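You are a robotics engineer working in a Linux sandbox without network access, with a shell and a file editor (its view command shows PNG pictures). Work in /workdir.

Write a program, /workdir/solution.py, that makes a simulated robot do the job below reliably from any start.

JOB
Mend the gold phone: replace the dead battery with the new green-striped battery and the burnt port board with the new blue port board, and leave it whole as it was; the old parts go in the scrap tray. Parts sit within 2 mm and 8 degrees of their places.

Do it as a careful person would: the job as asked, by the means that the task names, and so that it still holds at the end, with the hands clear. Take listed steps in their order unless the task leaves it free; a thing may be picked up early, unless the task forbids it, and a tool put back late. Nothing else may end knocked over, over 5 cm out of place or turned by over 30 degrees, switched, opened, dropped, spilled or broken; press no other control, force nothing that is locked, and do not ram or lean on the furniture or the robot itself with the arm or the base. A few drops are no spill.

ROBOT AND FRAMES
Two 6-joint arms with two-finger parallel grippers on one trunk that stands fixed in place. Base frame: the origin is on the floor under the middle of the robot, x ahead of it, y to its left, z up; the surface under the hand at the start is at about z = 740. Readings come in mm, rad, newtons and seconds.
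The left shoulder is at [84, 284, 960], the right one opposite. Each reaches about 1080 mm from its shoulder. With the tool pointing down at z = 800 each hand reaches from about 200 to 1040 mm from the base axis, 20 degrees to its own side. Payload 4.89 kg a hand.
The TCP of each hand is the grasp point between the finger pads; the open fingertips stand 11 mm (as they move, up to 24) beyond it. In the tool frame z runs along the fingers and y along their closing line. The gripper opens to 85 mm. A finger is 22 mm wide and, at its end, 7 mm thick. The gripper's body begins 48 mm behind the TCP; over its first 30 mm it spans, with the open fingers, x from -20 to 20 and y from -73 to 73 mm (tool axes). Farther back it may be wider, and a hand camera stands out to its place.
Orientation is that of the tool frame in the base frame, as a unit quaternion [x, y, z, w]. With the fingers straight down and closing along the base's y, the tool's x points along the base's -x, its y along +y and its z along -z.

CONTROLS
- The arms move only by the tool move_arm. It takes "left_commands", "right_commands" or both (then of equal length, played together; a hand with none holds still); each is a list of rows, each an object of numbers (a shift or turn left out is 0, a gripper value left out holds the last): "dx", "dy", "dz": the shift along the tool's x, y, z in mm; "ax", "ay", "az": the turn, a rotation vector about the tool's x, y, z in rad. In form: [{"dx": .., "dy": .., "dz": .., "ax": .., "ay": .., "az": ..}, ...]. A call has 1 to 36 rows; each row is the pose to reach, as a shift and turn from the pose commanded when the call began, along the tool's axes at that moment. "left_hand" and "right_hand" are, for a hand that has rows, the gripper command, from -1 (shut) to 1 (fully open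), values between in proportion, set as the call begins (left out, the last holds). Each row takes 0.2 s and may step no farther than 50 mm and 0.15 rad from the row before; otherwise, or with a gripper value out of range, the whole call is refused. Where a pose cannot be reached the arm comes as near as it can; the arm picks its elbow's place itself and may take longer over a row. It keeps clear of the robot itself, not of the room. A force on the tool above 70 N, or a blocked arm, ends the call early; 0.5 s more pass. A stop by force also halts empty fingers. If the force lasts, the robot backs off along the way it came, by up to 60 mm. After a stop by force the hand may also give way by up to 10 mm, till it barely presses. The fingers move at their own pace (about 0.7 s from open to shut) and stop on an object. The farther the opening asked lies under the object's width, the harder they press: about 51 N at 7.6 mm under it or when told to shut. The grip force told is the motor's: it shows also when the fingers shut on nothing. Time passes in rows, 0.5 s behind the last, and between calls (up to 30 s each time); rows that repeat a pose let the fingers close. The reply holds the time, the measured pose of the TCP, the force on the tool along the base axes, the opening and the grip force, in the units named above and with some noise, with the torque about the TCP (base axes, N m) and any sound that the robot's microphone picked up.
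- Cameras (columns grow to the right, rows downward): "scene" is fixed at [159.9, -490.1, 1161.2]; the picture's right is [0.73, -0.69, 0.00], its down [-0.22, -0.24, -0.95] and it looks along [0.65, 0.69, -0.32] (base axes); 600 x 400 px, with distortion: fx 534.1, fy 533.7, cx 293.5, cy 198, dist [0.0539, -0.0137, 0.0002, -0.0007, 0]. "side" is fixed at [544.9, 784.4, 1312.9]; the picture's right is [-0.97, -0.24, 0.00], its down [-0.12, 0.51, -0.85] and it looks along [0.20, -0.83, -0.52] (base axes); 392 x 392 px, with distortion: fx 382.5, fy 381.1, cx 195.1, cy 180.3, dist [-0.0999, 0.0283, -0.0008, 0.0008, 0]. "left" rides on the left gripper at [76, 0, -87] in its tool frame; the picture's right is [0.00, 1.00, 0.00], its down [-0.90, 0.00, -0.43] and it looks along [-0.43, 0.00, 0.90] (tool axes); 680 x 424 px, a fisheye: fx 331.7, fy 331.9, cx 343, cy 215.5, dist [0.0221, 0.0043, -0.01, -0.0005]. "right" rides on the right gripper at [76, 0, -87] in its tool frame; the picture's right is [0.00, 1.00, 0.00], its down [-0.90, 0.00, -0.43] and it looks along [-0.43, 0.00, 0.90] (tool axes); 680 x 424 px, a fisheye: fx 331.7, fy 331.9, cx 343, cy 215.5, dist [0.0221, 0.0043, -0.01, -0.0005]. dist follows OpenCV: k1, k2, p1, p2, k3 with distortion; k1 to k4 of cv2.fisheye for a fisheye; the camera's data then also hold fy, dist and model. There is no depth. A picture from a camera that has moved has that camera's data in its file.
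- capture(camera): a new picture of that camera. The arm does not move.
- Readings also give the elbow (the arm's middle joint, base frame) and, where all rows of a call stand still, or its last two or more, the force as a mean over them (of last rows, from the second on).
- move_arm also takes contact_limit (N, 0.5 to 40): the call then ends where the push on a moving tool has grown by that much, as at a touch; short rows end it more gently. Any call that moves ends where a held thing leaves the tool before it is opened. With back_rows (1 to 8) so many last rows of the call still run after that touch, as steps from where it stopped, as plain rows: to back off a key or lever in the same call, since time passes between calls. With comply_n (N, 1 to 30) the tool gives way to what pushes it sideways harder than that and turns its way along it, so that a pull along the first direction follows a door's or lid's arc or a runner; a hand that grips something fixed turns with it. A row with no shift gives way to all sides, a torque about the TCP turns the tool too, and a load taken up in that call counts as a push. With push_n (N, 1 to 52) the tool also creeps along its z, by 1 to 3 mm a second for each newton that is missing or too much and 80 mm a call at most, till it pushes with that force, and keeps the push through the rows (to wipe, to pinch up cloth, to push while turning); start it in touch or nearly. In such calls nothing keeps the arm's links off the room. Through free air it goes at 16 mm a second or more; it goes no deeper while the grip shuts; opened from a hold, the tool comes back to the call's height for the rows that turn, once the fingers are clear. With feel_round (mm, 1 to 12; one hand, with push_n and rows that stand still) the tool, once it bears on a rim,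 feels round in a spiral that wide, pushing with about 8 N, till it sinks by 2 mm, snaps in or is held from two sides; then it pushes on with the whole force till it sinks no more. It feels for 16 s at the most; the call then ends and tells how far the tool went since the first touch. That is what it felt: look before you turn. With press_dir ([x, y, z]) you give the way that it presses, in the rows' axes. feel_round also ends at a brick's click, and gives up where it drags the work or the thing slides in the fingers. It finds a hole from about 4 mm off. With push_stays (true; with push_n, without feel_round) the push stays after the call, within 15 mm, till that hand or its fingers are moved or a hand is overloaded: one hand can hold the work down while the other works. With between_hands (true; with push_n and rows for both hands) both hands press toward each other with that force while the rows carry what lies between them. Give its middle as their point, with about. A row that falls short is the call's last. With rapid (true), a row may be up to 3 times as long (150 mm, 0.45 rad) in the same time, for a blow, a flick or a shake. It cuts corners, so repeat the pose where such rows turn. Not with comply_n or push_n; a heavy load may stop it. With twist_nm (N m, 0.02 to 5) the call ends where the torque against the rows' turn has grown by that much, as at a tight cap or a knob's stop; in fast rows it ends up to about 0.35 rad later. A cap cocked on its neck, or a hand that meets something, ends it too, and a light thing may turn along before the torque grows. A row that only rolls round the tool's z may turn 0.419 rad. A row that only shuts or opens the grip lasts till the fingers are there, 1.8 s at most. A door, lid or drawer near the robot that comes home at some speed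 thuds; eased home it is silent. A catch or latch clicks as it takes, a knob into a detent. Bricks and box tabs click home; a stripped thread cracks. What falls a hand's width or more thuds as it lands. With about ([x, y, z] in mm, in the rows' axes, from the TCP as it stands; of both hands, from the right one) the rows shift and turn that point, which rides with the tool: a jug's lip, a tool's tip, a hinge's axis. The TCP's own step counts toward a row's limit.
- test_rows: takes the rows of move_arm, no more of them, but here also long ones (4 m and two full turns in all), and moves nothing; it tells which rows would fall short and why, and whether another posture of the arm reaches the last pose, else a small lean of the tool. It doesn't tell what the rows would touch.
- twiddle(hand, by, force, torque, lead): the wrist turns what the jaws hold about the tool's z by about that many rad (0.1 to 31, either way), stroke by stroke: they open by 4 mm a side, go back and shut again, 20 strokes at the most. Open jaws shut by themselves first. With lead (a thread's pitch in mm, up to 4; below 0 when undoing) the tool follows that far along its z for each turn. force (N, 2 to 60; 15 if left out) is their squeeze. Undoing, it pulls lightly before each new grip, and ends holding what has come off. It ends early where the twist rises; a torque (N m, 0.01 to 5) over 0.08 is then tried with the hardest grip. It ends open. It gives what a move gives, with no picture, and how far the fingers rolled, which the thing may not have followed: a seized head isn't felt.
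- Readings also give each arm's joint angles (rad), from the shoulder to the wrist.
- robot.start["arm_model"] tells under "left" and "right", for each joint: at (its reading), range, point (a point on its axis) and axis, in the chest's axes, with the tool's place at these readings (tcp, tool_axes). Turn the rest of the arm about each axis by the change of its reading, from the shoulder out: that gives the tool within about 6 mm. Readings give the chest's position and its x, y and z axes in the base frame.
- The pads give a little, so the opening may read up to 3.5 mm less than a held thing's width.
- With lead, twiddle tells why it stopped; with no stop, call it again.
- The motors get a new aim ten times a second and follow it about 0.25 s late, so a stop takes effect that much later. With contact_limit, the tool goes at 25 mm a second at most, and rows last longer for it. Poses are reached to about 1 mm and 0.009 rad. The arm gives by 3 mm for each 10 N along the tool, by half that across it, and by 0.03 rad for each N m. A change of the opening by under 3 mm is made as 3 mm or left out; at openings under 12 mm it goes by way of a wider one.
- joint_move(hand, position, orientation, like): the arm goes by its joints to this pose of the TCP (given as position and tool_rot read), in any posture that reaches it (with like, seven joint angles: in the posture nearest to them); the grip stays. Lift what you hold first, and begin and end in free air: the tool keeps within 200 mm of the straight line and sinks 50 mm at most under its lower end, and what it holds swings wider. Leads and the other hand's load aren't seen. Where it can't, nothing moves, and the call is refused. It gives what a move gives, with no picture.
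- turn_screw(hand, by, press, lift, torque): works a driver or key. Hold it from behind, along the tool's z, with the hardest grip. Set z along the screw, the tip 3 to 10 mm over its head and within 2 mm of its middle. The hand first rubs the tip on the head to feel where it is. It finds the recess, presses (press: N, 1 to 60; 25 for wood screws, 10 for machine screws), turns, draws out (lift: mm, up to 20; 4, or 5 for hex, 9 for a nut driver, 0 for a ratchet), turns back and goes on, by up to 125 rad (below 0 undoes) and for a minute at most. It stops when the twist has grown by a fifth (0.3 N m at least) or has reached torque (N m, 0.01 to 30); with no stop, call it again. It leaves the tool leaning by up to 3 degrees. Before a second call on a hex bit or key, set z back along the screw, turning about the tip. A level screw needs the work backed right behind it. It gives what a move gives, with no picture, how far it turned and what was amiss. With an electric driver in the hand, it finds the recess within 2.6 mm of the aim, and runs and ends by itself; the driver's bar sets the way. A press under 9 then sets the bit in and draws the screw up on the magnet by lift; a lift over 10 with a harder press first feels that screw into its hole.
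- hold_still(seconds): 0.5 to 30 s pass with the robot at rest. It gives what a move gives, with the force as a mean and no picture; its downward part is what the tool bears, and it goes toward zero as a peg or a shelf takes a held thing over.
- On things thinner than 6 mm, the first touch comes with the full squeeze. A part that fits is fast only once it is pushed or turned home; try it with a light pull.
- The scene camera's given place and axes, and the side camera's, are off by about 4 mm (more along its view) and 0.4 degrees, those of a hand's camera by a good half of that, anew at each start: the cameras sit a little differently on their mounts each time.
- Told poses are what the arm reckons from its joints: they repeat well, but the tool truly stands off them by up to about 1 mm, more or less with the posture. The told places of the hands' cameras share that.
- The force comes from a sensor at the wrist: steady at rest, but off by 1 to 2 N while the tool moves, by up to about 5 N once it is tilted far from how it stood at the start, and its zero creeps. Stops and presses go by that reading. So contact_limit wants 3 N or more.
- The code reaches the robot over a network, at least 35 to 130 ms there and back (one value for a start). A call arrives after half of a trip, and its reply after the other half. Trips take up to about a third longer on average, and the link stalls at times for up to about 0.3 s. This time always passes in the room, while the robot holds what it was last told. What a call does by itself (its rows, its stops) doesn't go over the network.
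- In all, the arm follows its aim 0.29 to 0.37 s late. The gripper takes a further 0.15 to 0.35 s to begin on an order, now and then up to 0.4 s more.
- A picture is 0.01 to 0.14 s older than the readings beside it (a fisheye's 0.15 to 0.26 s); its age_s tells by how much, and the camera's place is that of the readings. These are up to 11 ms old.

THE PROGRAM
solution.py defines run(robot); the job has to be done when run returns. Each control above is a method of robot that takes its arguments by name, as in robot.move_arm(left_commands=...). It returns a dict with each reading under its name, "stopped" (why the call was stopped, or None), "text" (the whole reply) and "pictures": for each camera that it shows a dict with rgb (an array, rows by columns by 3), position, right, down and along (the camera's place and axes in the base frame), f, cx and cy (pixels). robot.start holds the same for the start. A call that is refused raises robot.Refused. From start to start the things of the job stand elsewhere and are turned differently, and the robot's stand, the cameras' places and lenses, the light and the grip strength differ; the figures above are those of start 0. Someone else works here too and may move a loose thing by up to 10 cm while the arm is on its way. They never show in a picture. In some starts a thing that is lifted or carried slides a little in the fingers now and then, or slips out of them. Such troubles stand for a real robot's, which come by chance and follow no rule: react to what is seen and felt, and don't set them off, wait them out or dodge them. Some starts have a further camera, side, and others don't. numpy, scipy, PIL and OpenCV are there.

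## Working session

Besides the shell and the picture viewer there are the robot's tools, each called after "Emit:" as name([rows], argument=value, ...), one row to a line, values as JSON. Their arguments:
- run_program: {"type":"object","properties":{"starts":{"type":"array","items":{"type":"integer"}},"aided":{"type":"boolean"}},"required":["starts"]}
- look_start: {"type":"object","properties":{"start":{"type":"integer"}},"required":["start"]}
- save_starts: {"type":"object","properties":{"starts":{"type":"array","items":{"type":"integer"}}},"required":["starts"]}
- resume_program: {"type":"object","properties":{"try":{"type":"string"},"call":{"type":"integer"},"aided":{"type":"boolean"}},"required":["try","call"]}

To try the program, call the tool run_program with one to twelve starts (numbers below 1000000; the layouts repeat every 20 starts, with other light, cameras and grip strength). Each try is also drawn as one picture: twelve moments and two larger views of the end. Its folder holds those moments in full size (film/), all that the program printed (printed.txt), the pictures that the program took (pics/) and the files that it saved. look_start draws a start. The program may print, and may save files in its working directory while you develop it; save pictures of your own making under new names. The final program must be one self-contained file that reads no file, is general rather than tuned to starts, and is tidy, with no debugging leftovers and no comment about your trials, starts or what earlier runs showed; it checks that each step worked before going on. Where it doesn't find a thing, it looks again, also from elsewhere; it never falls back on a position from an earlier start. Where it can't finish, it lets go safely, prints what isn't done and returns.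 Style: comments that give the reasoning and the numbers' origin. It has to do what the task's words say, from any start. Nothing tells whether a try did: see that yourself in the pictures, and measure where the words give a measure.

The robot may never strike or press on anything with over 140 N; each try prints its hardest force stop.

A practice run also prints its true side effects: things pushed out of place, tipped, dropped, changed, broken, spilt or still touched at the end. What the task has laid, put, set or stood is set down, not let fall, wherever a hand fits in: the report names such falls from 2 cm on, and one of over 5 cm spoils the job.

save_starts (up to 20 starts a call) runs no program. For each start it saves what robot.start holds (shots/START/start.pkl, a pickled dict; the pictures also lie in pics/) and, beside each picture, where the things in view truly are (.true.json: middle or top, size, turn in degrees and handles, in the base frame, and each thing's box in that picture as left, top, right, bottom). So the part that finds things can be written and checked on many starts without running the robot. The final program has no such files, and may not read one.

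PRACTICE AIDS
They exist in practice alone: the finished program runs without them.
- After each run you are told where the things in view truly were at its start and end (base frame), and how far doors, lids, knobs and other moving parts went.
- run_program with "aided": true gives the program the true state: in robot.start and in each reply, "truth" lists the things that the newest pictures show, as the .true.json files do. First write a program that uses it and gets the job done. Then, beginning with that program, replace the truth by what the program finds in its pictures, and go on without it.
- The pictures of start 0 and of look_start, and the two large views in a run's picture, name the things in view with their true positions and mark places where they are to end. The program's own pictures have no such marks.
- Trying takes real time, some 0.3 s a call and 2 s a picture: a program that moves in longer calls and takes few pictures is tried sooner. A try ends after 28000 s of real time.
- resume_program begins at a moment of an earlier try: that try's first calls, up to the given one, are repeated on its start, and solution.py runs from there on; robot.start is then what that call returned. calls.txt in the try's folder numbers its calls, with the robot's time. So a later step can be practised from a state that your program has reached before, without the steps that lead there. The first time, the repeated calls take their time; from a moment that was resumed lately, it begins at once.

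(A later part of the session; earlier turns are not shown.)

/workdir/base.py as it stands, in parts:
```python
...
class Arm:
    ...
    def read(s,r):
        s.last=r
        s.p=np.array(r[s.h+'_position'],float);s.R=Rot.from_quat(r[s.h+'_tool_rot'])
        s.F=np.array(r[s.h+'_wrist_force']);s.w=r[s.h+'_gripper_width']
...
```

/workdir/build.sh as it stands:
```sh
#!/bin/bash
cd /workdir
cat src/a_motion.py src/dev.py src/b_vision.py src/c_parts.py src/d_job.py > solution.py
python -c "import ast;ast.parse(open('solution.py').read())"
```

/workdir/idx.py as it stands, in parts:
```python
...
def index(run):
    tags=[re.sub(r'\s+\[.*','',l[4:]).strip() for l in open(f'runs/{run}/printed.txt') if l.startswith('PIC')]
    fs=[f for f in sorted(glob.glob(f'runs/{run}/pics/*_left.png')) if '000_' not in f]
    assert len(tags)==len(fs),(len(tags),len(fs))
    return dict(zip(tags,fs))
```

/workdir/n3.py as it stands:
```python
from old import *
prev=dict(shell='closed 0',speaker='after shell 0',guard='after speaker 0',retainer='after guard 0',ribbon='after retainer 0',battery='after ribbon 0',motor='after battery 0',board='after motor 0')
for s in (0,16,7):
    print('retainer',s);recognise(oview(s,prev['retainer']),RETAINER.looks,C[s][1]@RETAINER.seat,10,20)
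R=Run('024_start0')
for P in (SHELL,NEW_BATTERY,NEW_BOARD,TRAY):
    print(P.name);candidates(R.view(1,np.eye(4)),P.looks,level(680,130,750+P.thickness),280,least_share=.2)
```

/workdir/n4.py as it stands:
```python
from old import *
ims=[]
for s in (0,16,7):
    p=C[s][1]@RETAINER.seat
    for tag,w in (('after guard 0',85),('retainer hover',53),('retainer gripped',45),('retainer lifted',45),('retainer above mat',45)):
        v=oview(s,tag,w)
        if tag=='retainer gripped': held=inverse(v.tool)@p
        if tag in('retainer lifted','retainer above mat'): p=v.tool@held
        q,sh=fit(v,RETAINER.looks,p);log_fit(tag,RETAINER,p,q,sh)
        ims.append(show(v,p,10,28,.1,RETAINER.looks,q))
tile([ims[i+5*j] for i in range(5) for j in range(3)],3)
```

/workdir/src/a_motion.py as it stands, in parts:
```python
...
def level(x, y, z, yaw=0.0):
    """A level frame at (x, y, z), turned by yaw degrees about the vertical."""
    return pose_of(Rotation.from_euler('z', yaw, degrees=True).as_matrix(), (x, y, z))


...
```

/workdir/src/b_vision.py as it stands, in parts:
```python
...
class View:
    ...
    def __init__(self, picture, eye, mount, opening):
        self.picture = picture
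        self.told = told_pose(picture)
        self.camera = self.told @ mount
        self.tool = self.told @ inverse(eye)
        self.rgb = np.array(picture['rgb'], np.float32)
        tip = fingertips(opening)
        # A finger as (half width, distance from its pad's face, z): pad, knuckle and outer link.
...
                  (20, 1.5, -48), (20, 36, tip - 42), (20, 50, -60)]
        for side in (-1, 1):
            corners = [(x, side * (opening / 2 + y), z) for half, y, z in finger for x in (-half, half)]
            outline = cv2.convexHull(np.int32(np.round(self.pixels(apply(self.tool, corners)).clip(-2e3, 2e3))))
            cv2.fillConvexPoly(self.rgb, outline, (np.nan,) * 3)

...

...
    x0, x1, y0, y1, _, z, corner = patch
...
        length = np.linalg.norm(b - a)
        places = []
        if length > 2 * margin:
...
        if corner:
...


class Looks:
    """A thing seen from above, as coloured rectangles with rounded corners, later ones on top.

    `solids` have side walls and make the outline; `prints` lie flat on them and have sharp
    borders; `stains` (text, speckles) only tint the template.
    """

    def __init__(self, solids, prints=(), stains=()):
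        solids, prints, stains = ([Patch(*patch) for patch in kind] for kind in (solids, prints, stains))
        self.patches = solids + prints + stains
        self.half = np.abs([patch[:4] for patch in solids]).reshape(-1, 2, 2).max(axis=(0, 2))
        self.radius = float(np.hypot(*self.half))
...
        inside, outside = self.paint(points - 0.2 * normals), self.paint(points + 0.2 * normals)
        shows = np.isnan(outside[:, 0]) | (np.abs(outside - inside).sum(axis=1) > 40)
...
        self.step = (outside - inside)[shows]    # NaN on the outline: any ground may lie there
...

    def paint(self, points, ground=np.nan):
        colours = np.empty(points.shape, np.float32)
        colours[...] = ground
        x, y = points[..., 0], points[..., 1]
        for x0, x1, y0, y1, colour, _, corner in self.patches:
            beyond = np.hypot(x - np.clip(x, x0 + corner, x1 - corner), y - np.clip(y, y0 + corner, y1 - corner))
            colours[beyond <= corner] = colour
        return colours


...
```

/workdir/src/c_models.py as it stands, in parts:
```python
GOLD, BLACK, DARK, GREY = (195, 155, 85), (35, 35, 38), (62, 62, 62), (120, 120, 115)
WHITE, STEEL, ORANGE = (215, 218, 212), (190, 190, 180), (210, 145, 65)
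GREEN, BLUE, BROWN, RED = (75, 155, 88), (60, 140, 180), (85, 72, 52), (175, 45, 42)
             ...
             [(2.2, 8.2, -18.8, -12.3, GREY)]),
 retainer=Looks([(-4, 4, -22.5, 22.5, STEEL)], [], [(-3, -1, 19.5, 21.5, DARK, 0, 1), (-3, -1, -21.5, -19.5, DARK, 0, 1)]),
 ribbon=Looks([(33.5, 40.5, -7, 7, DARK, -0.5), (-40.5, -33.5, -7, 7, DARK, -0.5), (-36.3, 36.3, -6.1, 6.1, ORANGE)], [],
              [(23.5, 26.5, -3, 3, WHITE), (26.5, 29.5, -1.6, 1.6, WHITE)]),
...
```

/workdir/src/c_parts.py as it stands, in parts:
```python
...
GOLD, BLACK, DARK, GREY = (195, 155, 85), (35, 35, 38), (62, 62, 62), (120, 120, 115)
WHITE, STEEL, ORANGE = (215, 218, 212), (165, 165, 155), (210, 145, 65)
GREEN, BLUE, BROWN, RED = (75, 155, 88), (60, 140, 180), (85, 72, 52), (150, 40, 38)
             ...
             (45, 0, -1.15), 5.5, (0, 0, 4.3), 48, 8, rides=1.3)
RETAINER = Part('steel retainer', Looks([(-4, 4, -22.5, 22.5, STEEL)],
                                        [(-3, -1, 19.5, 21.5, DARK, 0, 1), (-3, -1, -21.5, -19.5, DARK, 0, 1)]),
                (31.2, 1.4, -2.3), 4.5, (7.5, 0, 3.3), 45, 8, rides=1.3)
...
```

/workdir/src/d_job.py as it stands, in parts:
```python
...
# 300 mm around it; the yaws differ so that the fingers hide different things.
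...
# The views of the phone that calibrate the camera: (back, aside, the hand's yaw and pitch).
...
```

View /workdir/tmp/m.png

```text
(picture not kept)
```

```bash
cd /workdir; python - <<'EOF'
s=open('src/b_vision.py').read()
a=s.index("        points, normals, solid = [], [], []");b=s.index("    def paint(")
s=s[:a]+'''        edges = [(*edge, patch in solids, patch) for patch in solids + prints for edge in border_of(patch)]
        points, normals, solid = (np.array([edge[i] for edge in edges]) for i in range(3))
        inside, outside = self.paint(points - 0.2 * normals), self.paint(points + 0.2 * normals)
        shows = np.isnan(outside[:, 0]) | (np.abs(outside - inside).sum(axis=1) > 40)
        self.points, self.normals, self.solid = points[shows], normals[shows], solid[shows]
        self.step = (outside - inside)[shows]    # NaN on the outline: any ground may lie there
        self.owner = [self.patches.index(e[3]) for e, k in zip(edges, shows) if k]  # DEV

'''+s[b:]
s=s.replace('''class Looks:''','''def border_of(patch):
    """Points on a patch's border, each with its outward normal."""
    x0, x1, y0, y1, _, z, corner = patch
    centres = np.array([(x1 - corner, y0 + corner, z), (x1 - corner, y1 - corner, z),
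                        (x0 + corner, y1 - corner, z), (x0 + corner, y0 + corner, z)], float)
    margin = 0.0 if corner else 0.9    # blur rounds a sharp corner over about 2 pixels
    for side, (a, b) in enumerate(zip(centres, np.roll(centres, -1, axis=0))):
        length = np.linalg.norm(b - a)
        places = []
        if length > 2 * margin:
            count = int(np.clip(length / 1.2, 3, 30))
            places += [(a + (b - a) * way / length, 0) for way in np.linspace(margin, length - margin, count)]
        if corner:
            places += [(b, angle) for angle in (15, 45, 75)]
        for centre, angle in places:
            normal = level(0, 0, 0, 90 * side + angle)[:3, 0]
            yield centre + corner * normal, normal


class Looks:''')
s=s.replace("finger = [(11, 0, tip), (11, 7, tip), (11, 0, tip - 37), (14, 16, tip - 20),\n                  (20, 0, -48),","finger = [(11, 1.5, tip), (11, 7, tip), (11, 1.5, tip - 37), (14, 16, tip - 20),\n                  (20, 1.5, -48),")
open('src/b_vision.py','w').write(s)
s=open('src/c_parts.py').read()
s=s.replace("Looks([(-4, 4, -22.5, 22.5, STEEL)], [],\n","Looks([(-4, 4, -22.5, 22.5, STEEL)],\n")
s=s.replace("(190, 190, 180)","(165, 165, 155)")
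open('src/c_parts.py','w').write(s)
s=open('src/d_job.py').read()
s=s.replace("LOOKOUTS = ((680, 130, 90), (600, 200, 0), (640, -60, 90), (560, 420, 0), (780, 330, 90), (520, 20, 0))","LOOKOUTS = ((700, 130, 0), (700, 30, 90), (540, 300, 0), (540, -20, 0), (760, 400, 90))")
open('src/d_job.py','w').write(s)
EOF
./build.sh; python n3.py; python n4.py
```

```text
retainer 0
retainer 16
   cand 0.47 0.83 0.35 [768.3 146.7 769.1] 4.6
retainer 7
gold back shell
   cand 0.78 0.94 0.92 [739.9 146.2 769.3] -0.2
green-striped battery
   cand 0.53 0.92 0.87 [665.9  27.4 755.9] -10.0
   cand 0.49 0.74 0.32 [675.7  25.8 756.2] 170.0
   cand 0.43 0.72 0.41 [671.8  33.7 768.8] -100.2
   cand 0.17 0.77 0.49 [948.6 159.  753. ] -3.0
   cand 0.18 0.77 0.52 [947.2  50.  754.7] -1.5
blue port board
   cand 0.58 0.82 0.58 [649.7 -65.5 750.8] -8.9
   cand 0.13 0.67 0.64 [648.5 -67.5 751.9] -42.2
   cand 0.52 0.38 0.53 [657.8 148.1 749.9] 0.2
   cand 0.28 0.02 0.2 [686.2 151.5 758.5] 179.6
scrap tray
   cand 0.16 0.52 1.0 [834.  -17.5 775.4] -21.5
   cand 0.16 0.52 1.0 [834.  -17.5 775.4] 158.5
   cand 0.45 0.01 1.0 [743.2 345.4 774.5] -91.0
   cand 0.45 0.01 1.0 [743.2 345.4 774.5] 89.0
   FIT after guard 0 | steel retainer | [0.19 0.12 0.  ] -0.5 0.91 | at [771.2, 148.48, 768.69, 0.13]
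   FIT retainer hover | steel retainer | [-0.03 -0.06  0.  ] -0.22 0.95 | at [771.2, 148.48, 768.69, 0.13]
   FIT retainer gripped | steel retainer | [0.36 0.13 0.  ] -0.21 1.0 | at [771.2, 148.48, 768.69, 0.13]
   FIT retainer lifted | steel retainer | [0.41 0.18 0.  ] -0.12 0.98 | at [771.03, 148.47, 787.84, 0.13]
   FIT retainer above mat | steel retainer | [0.41 0.11 0.  ] -0.09 1.0 | at [601.07, 357.18, 745.93, 0.15]
   FIT after guard 0 | steel retainer | [ 0.04 -0.2   0.  ] 0.37 0.94 | at [769.62, 146.9, 769.87, 0.23]
   FIT retainer hover | steel retainer | [-0.08  0.27  0.  ] -0.18 0.95 | at [769.62, 146.9, 769.87, 0.23]
   FIT retainer gripped | steel retainer | [0.94 0.36 0.  ] -0.04 1.0 | at [769.62, 146.9, 769.87, 0.23]
   FIT retainer lifted | steel retainer | [0.94 0.35 0.  ] -0.03 1.0 | at [769.19, 146.89, 787.95, 0.23]
   FIT retainer above mat | steel retainer | [0.95 0.36 0.  ] 0.02 1.0 | at [599.26, 355.29, 747.8, 0.18]
   FIT after guard 0 | steel retainer | [-0.1   0.46  0.  ] 0.01 0.92 | at [771.54, 147.85, 768.9, 0.08]
   FIT retainer hover | steel retainer | [0.08 0.18 0.  ] -0.18 0.98 | at [771.54, 147.85, 768.9, 0.08]
   FIT retainer gripped | steel retainer | [0.2  0.17 0.  ] -0.41 0.87 | at [771.54, 147.85, 768.9, 0.08]
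   FIT retainer lifted | steel retainer | [ 0.31  0.2  -0.  ] -0.07 1.0 | at [771.93, 148.48, 788.89, 0.09]
   FIT retainer above mat | steel retainer | [ 0.28  0.31 -0.  ] 0.1 1.0 | at [602.08, 356.98, 746.93, 0.07]
```

Emit:
run_program(starts=[0])

```text
start 0: the program crashed; ended at 1070 s after 646 calls; force stops 0; side effects: none; picture: runs/026_start0/film.png
truly, at the start (base frame, mm): green-striped battery middle [670.0, 27.0, 755.0], turned -100.0 degrees; blue port board middle [650.0, -64.0, 755.0], turned -100.0 degrees; phone mid frame middle [739.0, 147.0, 765.0], turned -90.0 degrees; gold back shell middle [739.0, 147.0, 767.0], turned -90.0 degrees; scrap top [825.0, -62.0, 744.0], turned -112.0 degrees; rubber press pad middle [677.0, -382.0, 757.0], turned -90.0 degrees; ribbed rest middle [759.0, 347.0, 745.0], turned -90.0 degrees; new display middle [572.0, -382.0, 753.0], turned 180.0 degrees; display rest middle [622.0, -382.0, 746.0], turned -90.0 degrees; spares rest middle [658.0, -19.0, 746.0], turned -100.0 degrees; yellow sim card middle [681.0, 575.0, 753.0], turned -90.0 degrees; coin motor middle [754.0, 567.0, 755.0], turned -90.0 degrees; scrap tray middle [825.0, -62.0, 752.0], turned -112.0 degrees; white torch module middle [754.0, 619.0, 755.0], turned -90.0 degrees; steel board shield middle [831.0, 575.0, 755.0], turned -90.0 degrees; ringer speaker middle [681.0, 647.0, 755.0], turned -90.0 degrees
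truly, at the end (base frame, mm): green-striped battery middle [670.0, 27.0, 755.0], turned -100.0 degrees; blue port board middle [490.0, 391.0, 742.0], turned -89.0 degrees; steel buzzer motor middle [594.0, 179.0, 742.0], turned -91.0 degrees; phone mid frame middle [739.0, 147.0, 765.0], turned -90.0 degrees; orange ribbon bridge middle [518.0, 323.0, 742.0], turned -90.0 degrees; steel retainer middle [602.0, 336.0, 742.0], turned -90.0 degrees; black board guard middle [524.0, 146.0, 743.0], turned -90.0 degrees; loudspeaker unit middle [584.0, 123.0, 743.0], turned -90.0 degrees; gold back shell middle [542.0, 246.0, 744.0], turned -90.0 degrees; dead battery middle [819.0, -76.0, 746.0], turned -112.0 degrees; burnt port board middle [840.0, -20.0, 746.0], turned -24.0 degrees; scrap top [825.0, -62.0, 744.0], turned -112.0 degrees; yellow sim card middle [681.0, 575.0, 753.0], turned -90.0 degrees; ribbed rest middle [759.0, 347.0, 745.0], turned -90.0 degrees; ringer speaker middle [681.0, 647.0, 755.0], turned -90.0 degrees; new display middle [572.0, -382.0, 753.0], turned 180.0 degrees
] [-0.8 -0.2 -0.2]
   lower [ 0.32 -0.    1.03] [-0.12  0.18 -0.3 ] [-0.8  0.2  0. ]
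   lower [-0.28  0.2   1.73] [-0.03  0.07  0.09] [-1.5  0.  -0.2]
the blue port board does not drop into its seat; trying again
   lower [0.46 0.05 0.53] [ 0.05 -0.01  0.01] [-1.3  0.5 -0.2]
PIC 89 84.8 [600.3 297.2 932.5]
find blue port board
PIC 90 84.8 [548.5 349.5 797. ]
   cand 0.61 0.84 0.78 [550.6 390.9 746.2] 2.6
   lower [-0.14 -0.12 -1.18] [-0.05  0.01  0.02] [-0.7  0.2  1.3]
felt blue port board [550.64 390.94 745.  ] over table seat -23.0 over bench 4.9
PIC 91 13.9 [545.7 392.7 776.5]
   FIT hover | blue port board | [ 0.15  0.7  -0.  ] 1.04 0.6 | at [550.64, 390.94, 745.0, 2.58]
   lower [ 0.24 -0.01  0.3 ] [ 0.09  0.29 -0.34] [-1.5  0.5 -0.4]
   width 8.8
PIC 92 8.8 [545.7 393.  767. ]
   FIT gripped | blue port board | [-0.14  0.14  0.  ] -0.99 0.22 | at [550.76, 391.65, 745.0, 3.61]
   held [-0.8  -0.93  0.1 ] [-0.4  -0.15  0.69]
   pulled [] [-1.   0.3 -1. ] [-0.5 -1.1 11.5]
PIC 93 8.8 [685.9 148.9 798.8]
   FIT carried | blue port board | [ 0.55 -0.33  0.  ] -1.34 0.38 | at [690.59, 147.39, 777.07, -0.35]
   lower [ 0.04 -0.34  1.97] [ 0.16 -0.1   0.14] [-1.2  0.6  0.1]
   lower [ 0.04 -0.44  1.67] [ 0.16 -0.1   0.14] [-1.4  0.7  0. ]
   lower [-0.26 -0.44  1.47] [ 0.16 -0.1   0.14] [-0.9  0.4  0. ]
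   lower [-0.26 -0.24  1.47] [ 0.16 -0.1   0.14] [-1.1  0.6  0.3]
   lower [ 0.24 -0.14  1.87] [ 0.16 -0.06 -0.34] [-1.3  0.5 -0.2]
   lower [-0.26 -0.24  1.87] [ 0.16 -0.1   0.14] [-1.7  0.5 -0.4]
   lower [0.24 0.66 1.37] [-0.08  0.31  0.01] [-1.8  0.4  0.1]
   lower [-0.36 -0.04  0.57] [-0.01 -0.26  0.04] [-1.5  0.6 -0.1]
   lower [0.34 0.16 1.67] [-0.01 -0.26  0.04] [-1.4  0.5 -0.1]
the blue port board does not drop into its seat; trying again
   lower [ 0.29 -0.15  0.17] [-0.17  0.36  0.43] [-0.7  0.2  0.8]
Traceback (most recent call last):
  File "solution.py", line 896, in run
    job.put_in(NEW_BOARD, job.seats[OLD_BOARD])
    ~~~~~~~~~~^^^^^^^^^^^^^^^^^^^^^^^^^^^^^^^^^
  File "solution.py", line 882, in put_in
    self.bring(part, put)
    ~~~~~~~~~~^^^^^^^^^^^
  File "solution.py", line 850, in bring
    raise Trouble(f'the {part.name} could not be put in its place')
<run_path>.Trouble: the blue port board could not be put in its place
```

```bash
cd /workdir; grep -v "^PIC\|^STATE" runs/026_start0/printed.txt | cut -c1-150 | sed -n 1,215p
```

```text
find gold back shell
   cand 0.75 0.94 0.92 [740.5 146.8 767.8] 0.0
   cand 0.98 0.85 0.86 [740.9 148.  768.7] -0.1
   lower [ 0.16 -0.23  2.74] [ 0.23 -0.11 -0.01] [-0.1 -0.3  0.8]
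   cand 0.97 0.86 0.85 [738.6 148.2 769.1] -0.1
   cand 0.67 0.84 0.79 [739.2 147.4 772.5] 0.2
   cand 0.75 0.95 0.48 [738.2 144.9 772.6] -0.5
   cand 0.75 0.87 0.49 [737.7 150.6 772.2] -0.0
   cand 0.96 0.9 0.8 [741.5 148.2 769.2] -0.2
   cand 0.98 0.76 0.64 [741.1 145.2 769. ] -0.3
   cand 0.68 0.75 0.74 [739.3 146.3 771.8] -0.8
calibrate [-1.21 -0.99 -2.49 -0.1   0.13 -0.14  1.11 -1.1   0.07] 0.18093667840765085
find green-striped battery
   cand 0.56 0.91 0.87 [665.6  27.5 758.2] -9.7
   cand 0.52 0.73 0.31 [675.5  25.9 758.6] 170.3
   cand 0.19 0.73 0.46 [671.1  30.9 756.2] -103.0
   cand 0.24 0.72 0.36 [949.6 240.8 753.2] -0.9
   cand 0.82 0.91 0.83 [666.8  28.3 755.8] -10.0
find blue port board
   cand 0.68 0.85 0.86 [649.2 -67.7 752.3] -8.0
   cand 0.16 0.72 0.74 [649.2 -63.4 755.2] 17.5
   cand 0.15 0.68 0.74 [647.6 -69.4 753.8] -36.1
   cand 0.46 0.39 0.55 [658.8 147.  766.4] -2.0
   cand 0.88 0.83 0.82 [651.2 -63.1 756.9] -9.5
find scrap tray
   cand 0.32 0.01 1.0 [652.3 -18.1 775.4] 170.3
   cand 0.32 0.01 1.0 [652.3 -18.1 775.4] -9.7
   cand 0.76 0.7 1.0 [825.  -62.6 768.5] -22.5
   cand 0.76 0.7 1.0 [825.  -62.6 768.5] 157.5
   cand 0.2 0.5 1.0 [809.5 -77.1 769.7] -112.7
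   cand 0.2 0.5 1.0 [809.5 -77.1 769.7] 67.3
   cand 0.24 0.01 1.0 [761.3 248.6 776.9] 91.1
   cand 0.24 0.01 1.0 [761.3 248.6 776.9] -88.9
   cand 0.92 0.59 1.0 [826.2 -63.3 767.4] -22.7
===== gold back shell
find gold back shell
   cand 0.97 0.85 0.86 [740.1 147.2 771.2] -0.1
   lower [-0.14  0.51 -0.2 ] [ 0.11 -0.   -0.05] [ 0.5 -0.5  1.2]
felt gold back shell [739.74 147.09 771.2 ] over table seat -0.2 over bench 31.1
   FIT hover | gold back shell | [-0.63 -0.38  0.  ] -0.06 0.89 | at [739.74, 147.09, 771.2, -0.06]
   lower [ 0.26 -0.09  0.2 ] [ 0.34  0.23 -0.05] [-0.3 -0.2  0.2]
   width 58.0
   FIT gripped | gold back shell | [ 0.03 -0.01  0.  ] -0.04 0.91 | at [739.74, 147.09, 771.2, -0.06]
   held [0.21 0.63 0.27] [ 0.06 -0.1  -0.  ]
   pulled ['heard: pop'] [-0.4 -0.5 -0.6] [-0.1  0.8 21.2]
   lower [-0.15 -0.37  0.03] [0.05 0.01 0.52] [-0.1 -0.3 -0.2]
===== loudspeaker
find loudspeaker
   cand 0.73 0.91 0.91 [690.7 147.  769.8] -0.1
   lower [ 0.86  0.36 -0.15] [-0.11 -0.11 -0.05] [ 0.2 -0.6  1. ]
felt loudspeaker [690.74 147.14 770.1 ] over table seat -0.15 over bench 30.0
   FIT hover | loudspeaker | [ 0.6  -0.05  0.  ] 0.94 0.94 | at [690.74, 147.14, 770.1, -0.06]
   lower [-0.04  0.26  0.34] [-0.11  0.   -0.05] [ 0.1 -0.1  0.2]
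   width 46.0
   FIT gripped | loudspeaker | [ 0.34 -0.14  0.  ] 0.6 0.95 | at [690.74, 147.14, 770.1, -0.06]
   held [0.09 0.8  0.44] [-0.3   0.08  0.1 ]
   pulled ['heard: pop'] [ 0.2 -0.3 -0.9] [-0.7  1.  21.2]
   lower [ 0.2   0.55 -0.11] [-0.16 -0.26 -0.04] [ 0.  -0.2 -0.1]
===== board guard
find board guard
   cand 0.9 0.91 0.91 [785.1 146.9 770.8] 0.0
   lower [-0.24 -0.24 -0.25] [-0.11  0.11  0.17] [-0.3  0.   0.2]
felt board guard [784.74 147.04 770.  ] over table seat -0.25 over bench 29.9
   FIT hover | board guard | [-0.03  0.08  0.  ] 0.54 0.88 | at [784.74, 147.04, 770.0, -0.06]
   lower [-0.04  0.06 -0.8 ] [-0.11  0.11 -0.4 ] [ 0.1 -0.4  0. ]
   width 48.0
   FIT gripped | board guard | [0.35 0.32 0.  ] -0.79 0.77 | at [784.74, 147.04, 770.0, -0.06]
   held [ 0.11  0.38 -0.52] [-0.15 -0.16 -0.06]
   pulled ['heard: pop'] [-0.2 -0.3 -1. ] [-0.6  0.6 21.9]
   lower [-0.25 -0.63 -0.19] [ 0.04  0.06 -0.11] [-0.2  0.2  0.4]
===== steel retainer
find steel retainer
   cand 0.95 0.9 0.94 [771.3 148.7 770.3] 0.2
   lower [-0.44  0.14  0.  ] [-0.   -0.34 -0.4 ] [ 0.1 -0.5  0.5]
felt steel retainer [770.94 148.46 769.1 ] over table seat 0.0 over bench 29.0
   FIT hover | steel retainer | [ 0.06 -0.41  0.  ] -0.13 0.86 | at [770.94, 148.46, 769.1, -0.06]
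   lower [0.06 0.05 0.11] [-0.34  0.11 -0.4 ] [-0.5 -0.5  0.3]
   width 44.9
   FIT gripped | steel retainer | [0.38 0.03 0.  ] -0.59 0.89 | at [770.94, 148.46, 769.1, -0.06]
   held [-0.03  0.46 -0.01] [-0.15 -0.32 -0.28]
   pulled ['heard: pop'] [ 0.1 -0.2 -0.8] [ 0.6  0.1 21.3]
   lower [-0.2   0.04 -0.28] [ 0.03  0.02 -0.01] [0.  0.3 0.4]
===== ribbon bridge
find ribbon bridge
   cand 0.88 0.81 0.93 [733.6 158.9 768.1] -0.2
   lower [-0.75 -0.9   0.1 ] [ 0.16 -0.   -0.02] [-0.1 -0.3  0.6]
felt ribbon bridge [733.45 159.1  768.5 ] over table seat 0.1 over bench 28.4
   FIT hover | ribbon bridge | [-0.09  0.07  0.  ] -0.16 0.8 | at [733.45, 159.1, 768.5, -0.06]
   lower [-0.06 -0.73  0.22] [-0.13 -0.24  0.03] [-0.7 -0.3 -0.7]
   width 80.8
   FIT gripped | ribbon bridge | [-0.23  0.01  0.  ] -0.25 0.8 | at [733.45, 159.1, 768.5, -0.06]
   held [-0.87  0.3   0.09] [-0.15  0.2  -0.01]
   pulled ['heard: pop'] [-1.1 -0.3 -1.8] [ 0.3 -0.8 21.8]
   lower [-0.53  0.22  0.21] [-0.01 -0.14 -0.05] [-0.8 -0.8 -0.5]
===== dead battery
find scrap tray
   cand 0.91 0.59 1.0 [826.1 -63.3 767.6] -22.6
find dead battery
   cand 0.73 0.75 0.69 [733.8 146.8 767.2] 0.2
   lower [ 0.26 -0.1  -0.2 ] [ 0.23 -0.23 -0.28] [-0.4 -0.5  1. ]
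felt dead battery [733.74 147.1  767.4 ] over table seat -0.2 over bench 27.3
   FIT hover | dead battery | [ 0.28 -0.12  0.  ] -0.18 0.68 | at [733.74, 147.1, 767.4, -0.06]
   lower [-0.14  0.31 -0.1 ] [0.   0.11 0.29] [-0.5 -0.1  0.4]
   width 48.0
   FIT gripped | dead battery | [0.25 0.17 0.  ] 0.33 0.7 | at [733.74, 147.1, 767.4, -0.06]
   held [0.12 0.27 0.22] [-0.17  0.17  0.24]
   pulled [] [-0.2 -0.1 -0.3] [-0.1  0.2 11.9]
   lower [-0.27  0.46  3.96] [ 0.17 -0.19  0.19] [-0.3 -0.3  1.5]
find scrap tray
   cand 0.91 0.49 1.0 [826.1 -63.3 767.8] -22.7
find dead battery
   cand 0.8 0.72 0.68 [816.  -74.1 746.8] -22.6
===== buzzer motor
find buzzer motor
   cand 1.0 0.82 0.95 [691.  134.6 770.4] -0.1
   cand 0.46 0.53 0.27 [700.7 134.9 776.8] -0.4
   cand 0.46 0.48 0.37 [681.1 134.1 769.7] 5.4
   lower [-0.32  0.16  0.2 ] [-0.49  0.    0.06] [-0.1 -0.3  1.4]
felt buzzer motor [690.92 134.34 768.4 ] over table seat 0.2 over bench 28.3
   FIT hover | buzzer motor | [0.05 0.06 0.  ] 0.4 1.0 | at [690.92, 134.34, 768.4, -0.06]
   lower [-0.22 -0.34  0.14] [ 0.16 -0.    0.06] [-0.6  0.4  0. ]
   width 0.0
the fingers missed the buzzer motor; trying again
find buzzer motor
   cand 1.0 0.8 0.96 [690.2 134.4 770.3] 0.1
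   cand 0.46 0.46 0.2 [699.8 135.2 783.3] 0.1
   lower [-0.11 -0.39 -2.12] [ 0.08 -0.08 -0.22] [-0.3 -0.1  1.6]
felt buzzer motor [690.21 134.39 768.2 ] over table seat 0.0 over bench 28.1
   FIT hover | buzzer motor | [ 0.62 -0.38  0.  ] -0.75 0.95 | at [690.21, 134.39, 768.2, 0.05]
   lower [0.32 0.09 0.34] [-0.   -0.16 -0.28] [-0.8  0.5  2.8]
   width 0.0
the fingers missed the buzzer motor; trying again
find buzzer motor
   cand 1.0 0.82 0.94 [690.5 134.2 770.9] -0.6
   cand 0.46 0.5 0.2 [700.1 134.  780.7] -0.5
   lower [ 0.03  0.36 -2.79] [ 0.16 -0.32 -0.07] [-0.3  0.1  0.7]
felt buzzer motor [690.47 134.24 768.1 ] over table seat -0.1 over bench 28.0
   FIT hover | buzzer motor | [ 0.25 -0.39  0.  ] 0.4 1.0 | at [690.47, 134.24, 768.1, -0.58]
   lower [0.1  0.25 0.44] [ 0.24 -0.41  0.02] [-0.6  0.3  0.4]
   width 0.0
the fingers missed the buzzer motor; trying again
find buzzer motor
   cand 1.0 0.81 0.96 [690.2 134.4 770.6] -0.1
   cand 0.48 0.46 0.22 [699.7 134.1 782.4] -0.4
   lower [ 0.08 -0.06 -2.57] [-0.32  0.   -0.02] [-0.1  0.5  1.2]
felt buzzer motor [690.22 134.36 768.  ] over table seat -0.2 over bench 27.9
   FIT hover | buzzer motor | [ 0.48 -0.08  0.  ] 1.54 0.88 | at [690.22, 134.36, 768.0, -0.15]
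   lower [0.12 0.52 0.34] [ 0.   -0.32 -0.09] [-0.5  0.4  2.3]
   width 13.9
   FIT gripped | buzzer motor | [ 1.01 -0.32  0.  ] 1.7 0.96 | at [690.69, 134.28, 768.0, 1.39]
   held [-1.77  0.54  0.33] [-0.05  0.37 -1.7 ]
   pulled [] [-0.3  0.2  0.1] [-0.4 -1.1 11.4]
   lower [ 0.42 -0.03 -0.08] [-0.28 -0.05  0.14] [-0.5  0.4  0.8]
===== burnt port board
find scrap tray
   cand 0.89 0.47 1.0 [826.3 -63.3 767.8] -22.8
find burnt port board
   cand 0.82 0.7 0.49 [691.1 146.9 767.5] 0.3
   lower [-0.04 -0.04  0.1 ] [ 0.24 -0.08 -0.02] [-0.7  0.5  1.5]
felt burnt port board [690.94 147.14 768.1 ] over table seat 0.1 over bench 28.0
   FIT hover | burnt port board | [-0.07  0.03  0.  ] 0.49 0.71 | at [690.94, 147.14, 768.1, -0.06]
   lower [-0.34 -0.65  0.4 ] [-0.18 -0.07 -0.03] [-0.7  0.2 -0.4]
   width 8.8
   FIT gripped | burnt port board | [ 1.34 -0.11  0.  ] 0.28 0.61 | at [690.94, 147.14, 768.1, -0.06]
   held [-0.56 -0.1   0.22] [0.04 0.18 0.45]
   pulled [] [-1.   0.2 -1.4] [-0.8 -0.8 11.4]
   lower [-0.01  0.34  4.  ] [ 0.09  0.28 -0.09] [-0.1  0.3  2. ]
find scrap tray
   cand 0.86 0.46 1.0 [825.9 -63.2 767.7] -22.8
find burnt port board
   cand 0.74 0.71 0.47 [840.2 -19.3 745.5] 64.7
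===== blue port board
find blue port board
   cand 0.84 0.83 0.83 [651.1 -63.2 756.3] -9.6
   lower [-0.21 -0.26  1.36] [ 0.   -0.    0.13] [-0.4  0.2  0.8]
felt blue port board [651.11 -63.24 757.7 ] over table seat -10.3 over bench 17.6
   FIT hover | blue port board | [0.25 0.17 0.  ] -0.11 0.83 | at [651.11, -63.24, 757.7, -9.62]
   lower [-0.04  0.35 -0.1 ] [-0.37  0.23 -0.03] [-1.1  0.3  0.1]
   width 8.8
   FIT gripped | blue port board | [0.17 0.12 0.  ] -1.37 0.32 | at [651.38, -63.11, 757.7, -9.73]
   held [-1.27  0.19 -0.17] [-0.28  0.41  1.3 ]
   pulled [] [-0.7  0.2 -1.1] [-0.5 -1.6 11.6]
   FIT carried | blue port board | [-0.07 -0.63  0.  ] -0.47 0.24 | at [690.43, 148.41, 776.82, -0.06]
the blue port board has slid in the fingers; trying again
   lower [0.13 0.32 0.05] [ 0.06  0.08 -0.04] [-0.8  0.3  0. ]
find blue port board
   cand 0.74 0.83 0.78 [550.3 391.6 744.2] 1.2
   lower [0.34 0.52 0.78] [-0.3  -0.01 -0.05] [-0.3  0.1  1.2]
felt blue port board [550.32 391.61 745.  ] over table seat -23.0 over bench 4.9
   FIT hover | blue port board | [-0.24  0.19  0.  ] 1.22 0.51 | at [550.32, 391.61, 745.0, 1.18]
   lower [ 0.16 -0.16 -0.31] [-0.15 -0.33  0.35] [-0.4  0.1  0.5]
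   width 8.8
   FIT gripped | blue port board | [-0.07  0.3   0.  ] -0.2 0.18 | at [550.08, 391.8, 745.0, 2.4]
   held [-0.62 -0.55 -0.44] [0.28 0.22 0.68]
   pulled [] [-1.   0.3 -1.1] [-0.5 -1.1 12. ]
   FIT carried | blue port board | [ 0.92 -0.32  0.  ] -0.66 0.44 | at [692.86, 148.74, 778.96, 0.42]
the blue port board has slid in the fingers; trying again
   lower [0.16 0.35 0.22] [-0.05  0.04 -0.18] [-1.   0.3  0. ]
find blue port board
   cand 0.7 0.85 0.79 [491.  394.2 745.1] 0.4
   lower [-0.1   0.2   0.18] [ 0.21 -0.36  0.36] [-0.4  0.6  0.7]
felt blue port board [490.98 394.18 745.3 ] over table seat -22.7 over bench 5.2
   FIT hover | blue port board | [-0.18  0.81  0.  ] 0.94 0.51 | at [490.98, 394.18, 745.3, 0.45]
   lower [-0.27  0.21 -0.1 ] [-0.14 -0.08 -0.  ] [-0.7  0.2 -0.6]
   width 8.8
   FIT gripped | blue port board | [-0.21 -0.21  0.  ] -1.67 0.24 | at [490.8, 394.99, 745.3, 1.38]
   held [-1.4  -0.21 -0.44] [-0.18  0.12  1.58]
   pulled [] [-0.8 -0.1 -1. ] [-0.5 -1.3 11.9]
   FIT carried | blue port board | [-0.27 -0.5   0.  ] -0.97 0.36 | at [691.31, 148.27, 778.04, -0.29]
   lower [-0.31 -0.02  1.29] [-0.22 -0.1  -0.16] [-0.9  0.2  0.5]
   lower [0.39 0.08 1.99] [0.19 0.11 0.26] [-1.8  0.5  0.2]
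   lower [-0.21 -0.52  0.89] [-0.06  0.05  0.01] [-1.  -0.3  0.1]
   lower [0.69 0.18 1.89] [0.02 0.13 0.02] [-1.1  0.3  0.1]
   lower [-0.11  0.28  1.39] [0.02 0.13 0.02] [-1.3  0.8  0.5]
   lower [-0.11 -0.02  1.39] [ 0.11 -0.29  0.14] [-0.9  0.   0.4]
```

```bash
cd /workdir && ls && cat build.sh && wc -l src/*.py && cat src/a_motion.py src/dev.py
```

```text
base.py
build.sh
cal.py
crop.py
geo.py
idx.py
ik.py
m1.py
m2.py
m3.py
m4.py
m5.py
m6.py
m7.py
m8.py
m9.py
main.py
mont.py
n1.py
n2.py
n3.py
n4.py
old.py
ortho.py
pics
runs
shots
solution.py
src
start0
summ.py
t.py
tmp
tr.py
vt.py
#!/bin/bash
cd /workdir
cat src/a_motion.py src/dev.py src/b_vision.py src/c_parts.py src/d_job.py > solution.py
python -c "import ast;ast.parse(open('solution.py').read())"
  159 src/a_motion.py
  301 src/b_vision.py
   23 src/c_models.py
   71 src/c_parts.py
   19 src/cbase.py
   53 src/collect.py
  353 src/d_job.py
   17 src/dev.py
   26 src/exp.py
 1022 total
from collections import namedtuple

import cv2
import numpy as np
from scipy.optimize import least_squares
from scipy.spatial.transform import Rotation


class Mishap(Exception):
    """A step did not work this time."""


class Trouble(Exception):
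    """A step did not work, and trying again has not helped."""


# ---------------------------------------------------------------- poses (4 x 4, mm)

def pose_of(rotation, position):
    pose = np.eye(4)
    pose[:3, :3], pose[:3, 3] = rotation, position
    return pose


def level(x, y, z, yaw=0.0):
    """A level frame at (x, y, z), turned by yaw degrees about the vertical."""
    return pose_of(Rotation.from_euler('z', yaw, degrees=True).as_matrix(), (x, y, z))


def hand_axes(yaw, pitch=0.0):
    """Fingers down, closing along y; then leant by pitch toward +x and turned by yaw."""
    return Rotation.from_euler('ZY', (yaw, 180.0 - pitch), degrees=True).as_matrix()


def shifted(pose, dx=0.0, dy=0.0, dz=0.0):
    return level(dx, dy, dz) @ pose


def at_height(pose, z):
    return shifted(pose, dz=z - pose[2, 3])


def inverse(pose):
    return pose_of(pose[:3, :3].T, -pose[:3, :3].T @ pose[:3, 3])


def apply(pose, points):
    return np.asarray(points, float) @ pose[:3, :3].T + pose[:3, 3]


def yaw_of(pose):
    return float(np.degrees(np.arctan2(-pose[0, 1], pose[1, 1])))


def wrap(degrees):
    return (degrees + 180.0) % 360.0 - 180.0


def apart(a, b):
    """The level distance between two poses."""
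    return float(np.hypot(*(a[:2, 3] - b[:2, 3])))


def alike(a, b, distance, degrees):
    return apart(a, b) < distance and abs(wrap(yaw_of(a) - yaw_of(b))) < degrees


def turn_of(pose):
    return Rotation.from_matrix(pose[:3, :3]).as_rotvec()


def between(a, b, share):
    turn = Rotation.from_rotvec(share * turn_of(inverse(a) @ b)).as_matrix()
    return pose_of(a[:3, :3] @ turn, a[:3, 3] + share * (b[:3, 3] - a[:3, 3]))


def fingertips(opening):
    """How far the fingertips stand beyond the TCP: their linkage swings them out as they shut."""
    return float(np.interp(opening, (0, 10, 20, 35, 48, 58, 70, 85),
                           (23.4, 23.8, 23.7, 22.7, 21.0, 18.8, 15.9, 10.5)))


# ---------------------------------------------------------------- the arm

TOUCH = 'changed by as much as was asked'    # how a reply words a stop by contact_limit


class Arm:
    """One arm, driven to absolute poses.

    Rows count from the commanded pose, which is not reported. It is tracked in `aim`, and
    drawn toward the measured pose while the hand hangs free, which also works off friction.
    """

    def __init__(self, robot, side):
        self.robot, self.side = robot, side
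        self.sounds = []
        self._read(robot.hold_still(seconds=0.5))
        self.aim = self.pose.copy()
        self.foot = np.array(robot.start['arm_model'][side]['point'][0][:2], float)

    def _read(self, reply):
        rotation = Rotation.from_quat(reply[self.side + '_tool_rot']).as_matrix()
        self.pose = pose_of(rotation, reply[self.side + '_position'])
        self.force = np.array(reply[self.side + '_wrist_force'], float)
        self.opening = reply[self.side + '_gripper_width']
        self.sounds += [line for line in reply['text'].splitlines() if line.startswith('heard')]

    @property
    def z(self):
        return self.pose[2, 3]

    def heard(self, word):
        return any(word in line for line in self.sounds)

    def overreach(self, pose):
        """By how many mm the pose is too far out, and the level direction in which."""
        # By the arm model the wrist is 242 mm behind the TCP and gets 895 mm from the first axis.
        way = apply(pose, (0, 0, -242))[:2] - self.foot
        distance = np.linalg.norm(way)
        return distance - 875.0, way / distance

    def move(self, *goals, step=40.0, rest=0, opening=None, heed=0.4, **limits):
        """Go through the goals in straight lines; the reason if the call was stopped, else None.

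        `heed` is the share of the remaining error that the next move makes up for; 0 in contact.
        """
        path, last = [], self.aim
        for goal in goals:
            way = inverse(last) @ goal
            rows = int(np.ceil(max(np.linalg.norm(way[:3, 3]) / step,
                                   np.linalg.norm(turn_of(way)) / 0.14, 1e-6)))
            path += [between(last, goal, (i + 1) / rows) for i in range(rows)]
            last = goal
        path += [last] * rest
        if opening is not None:
            limits[self.side + '_hand'] = float(np.clip(opening / 42.5 - 1.0, -1.0, 1.0))
        for first in range(0, len(path), 36):
            leg = path[first:first + 36]
            rows = [dict(zip(('dx', 'dy', 'dz', 'ax', 'ay', 'az'),
                             map(float, (*way[:3, 3], *turn_of(way)))))
                    for way in (inverse(self.aim) @ pose for pose in leg)]
            reply = self.robot.move_arm(**{self.side + '_commands': rows}, **limits)
            self._read(reply)
            trace(self, reply, leg, limits)  # DEV
            if TOUCH in (reply['stopped'] or ''):
                # The commanded pose stays on its line, as far along as the tool got.
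                line = leg[-1][:3, 3] - self.aim[:3, 3]
                share = (self.pose[:3, 3] - self.aim[:3, 3]) @ line / max(line @ line, 1e-9)
                self.aim = between(self.aim, leg[-1], np.clip(share, 0.0, 1.0))
                return TOUCH
            if reply['stopped'] or 'out of reach' in reply['text']:
                self.aim = self.pose.copy()
                return reply['stopped'] or 'out of reach'
            self.aim = between(leg[-1], self.pose, heed)
        return None

    def set_opening(self, opening):
        return self.move(self.aim, opening=opening, rest=2, heed=0.0)


# DEV-BEGIN
VERBOSE = False
np.set_printoptions(suppress=True, linewidth=200)
COUNT = dict(pic=0)
def note(*a): print(*a)
def trace(arm, reply, leg, limits):
    if VERBOSE or (reply['stopped'] and 'as was asked' not in reply['stopped']) or 'out of reach' in reply['text'] or 'thud' in reply['text']:
        print('    mv', reply.get('time'), np.round(leg[-1][:3, 3], 1), '->', reply[arm.side + '_position'], 'F', arm.force, 'w', arm.opening, limits, reply['stopped'] or '', [l for l in reply['text'].splitlines() if l.startswith('heard')])
def log_picture(job):
    COUNT['pic'] += 1
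    print('PIC', COUNT['pic'], job.arm.opening, np.round(job.arm.pose[:3, 3], 1))
def log_fit(tag, part, a, b, share):
    d = inverse(a) @ b
    print('   FIT', tag, '|', part.name, '|', np.round(d[:3, 3], 2), round(yaw_of(d), 2), round(share, 2), '| at', [round(float(v), 2) for v in (*a[:3, 3], yaw_of(a))])
# DEV-END
```

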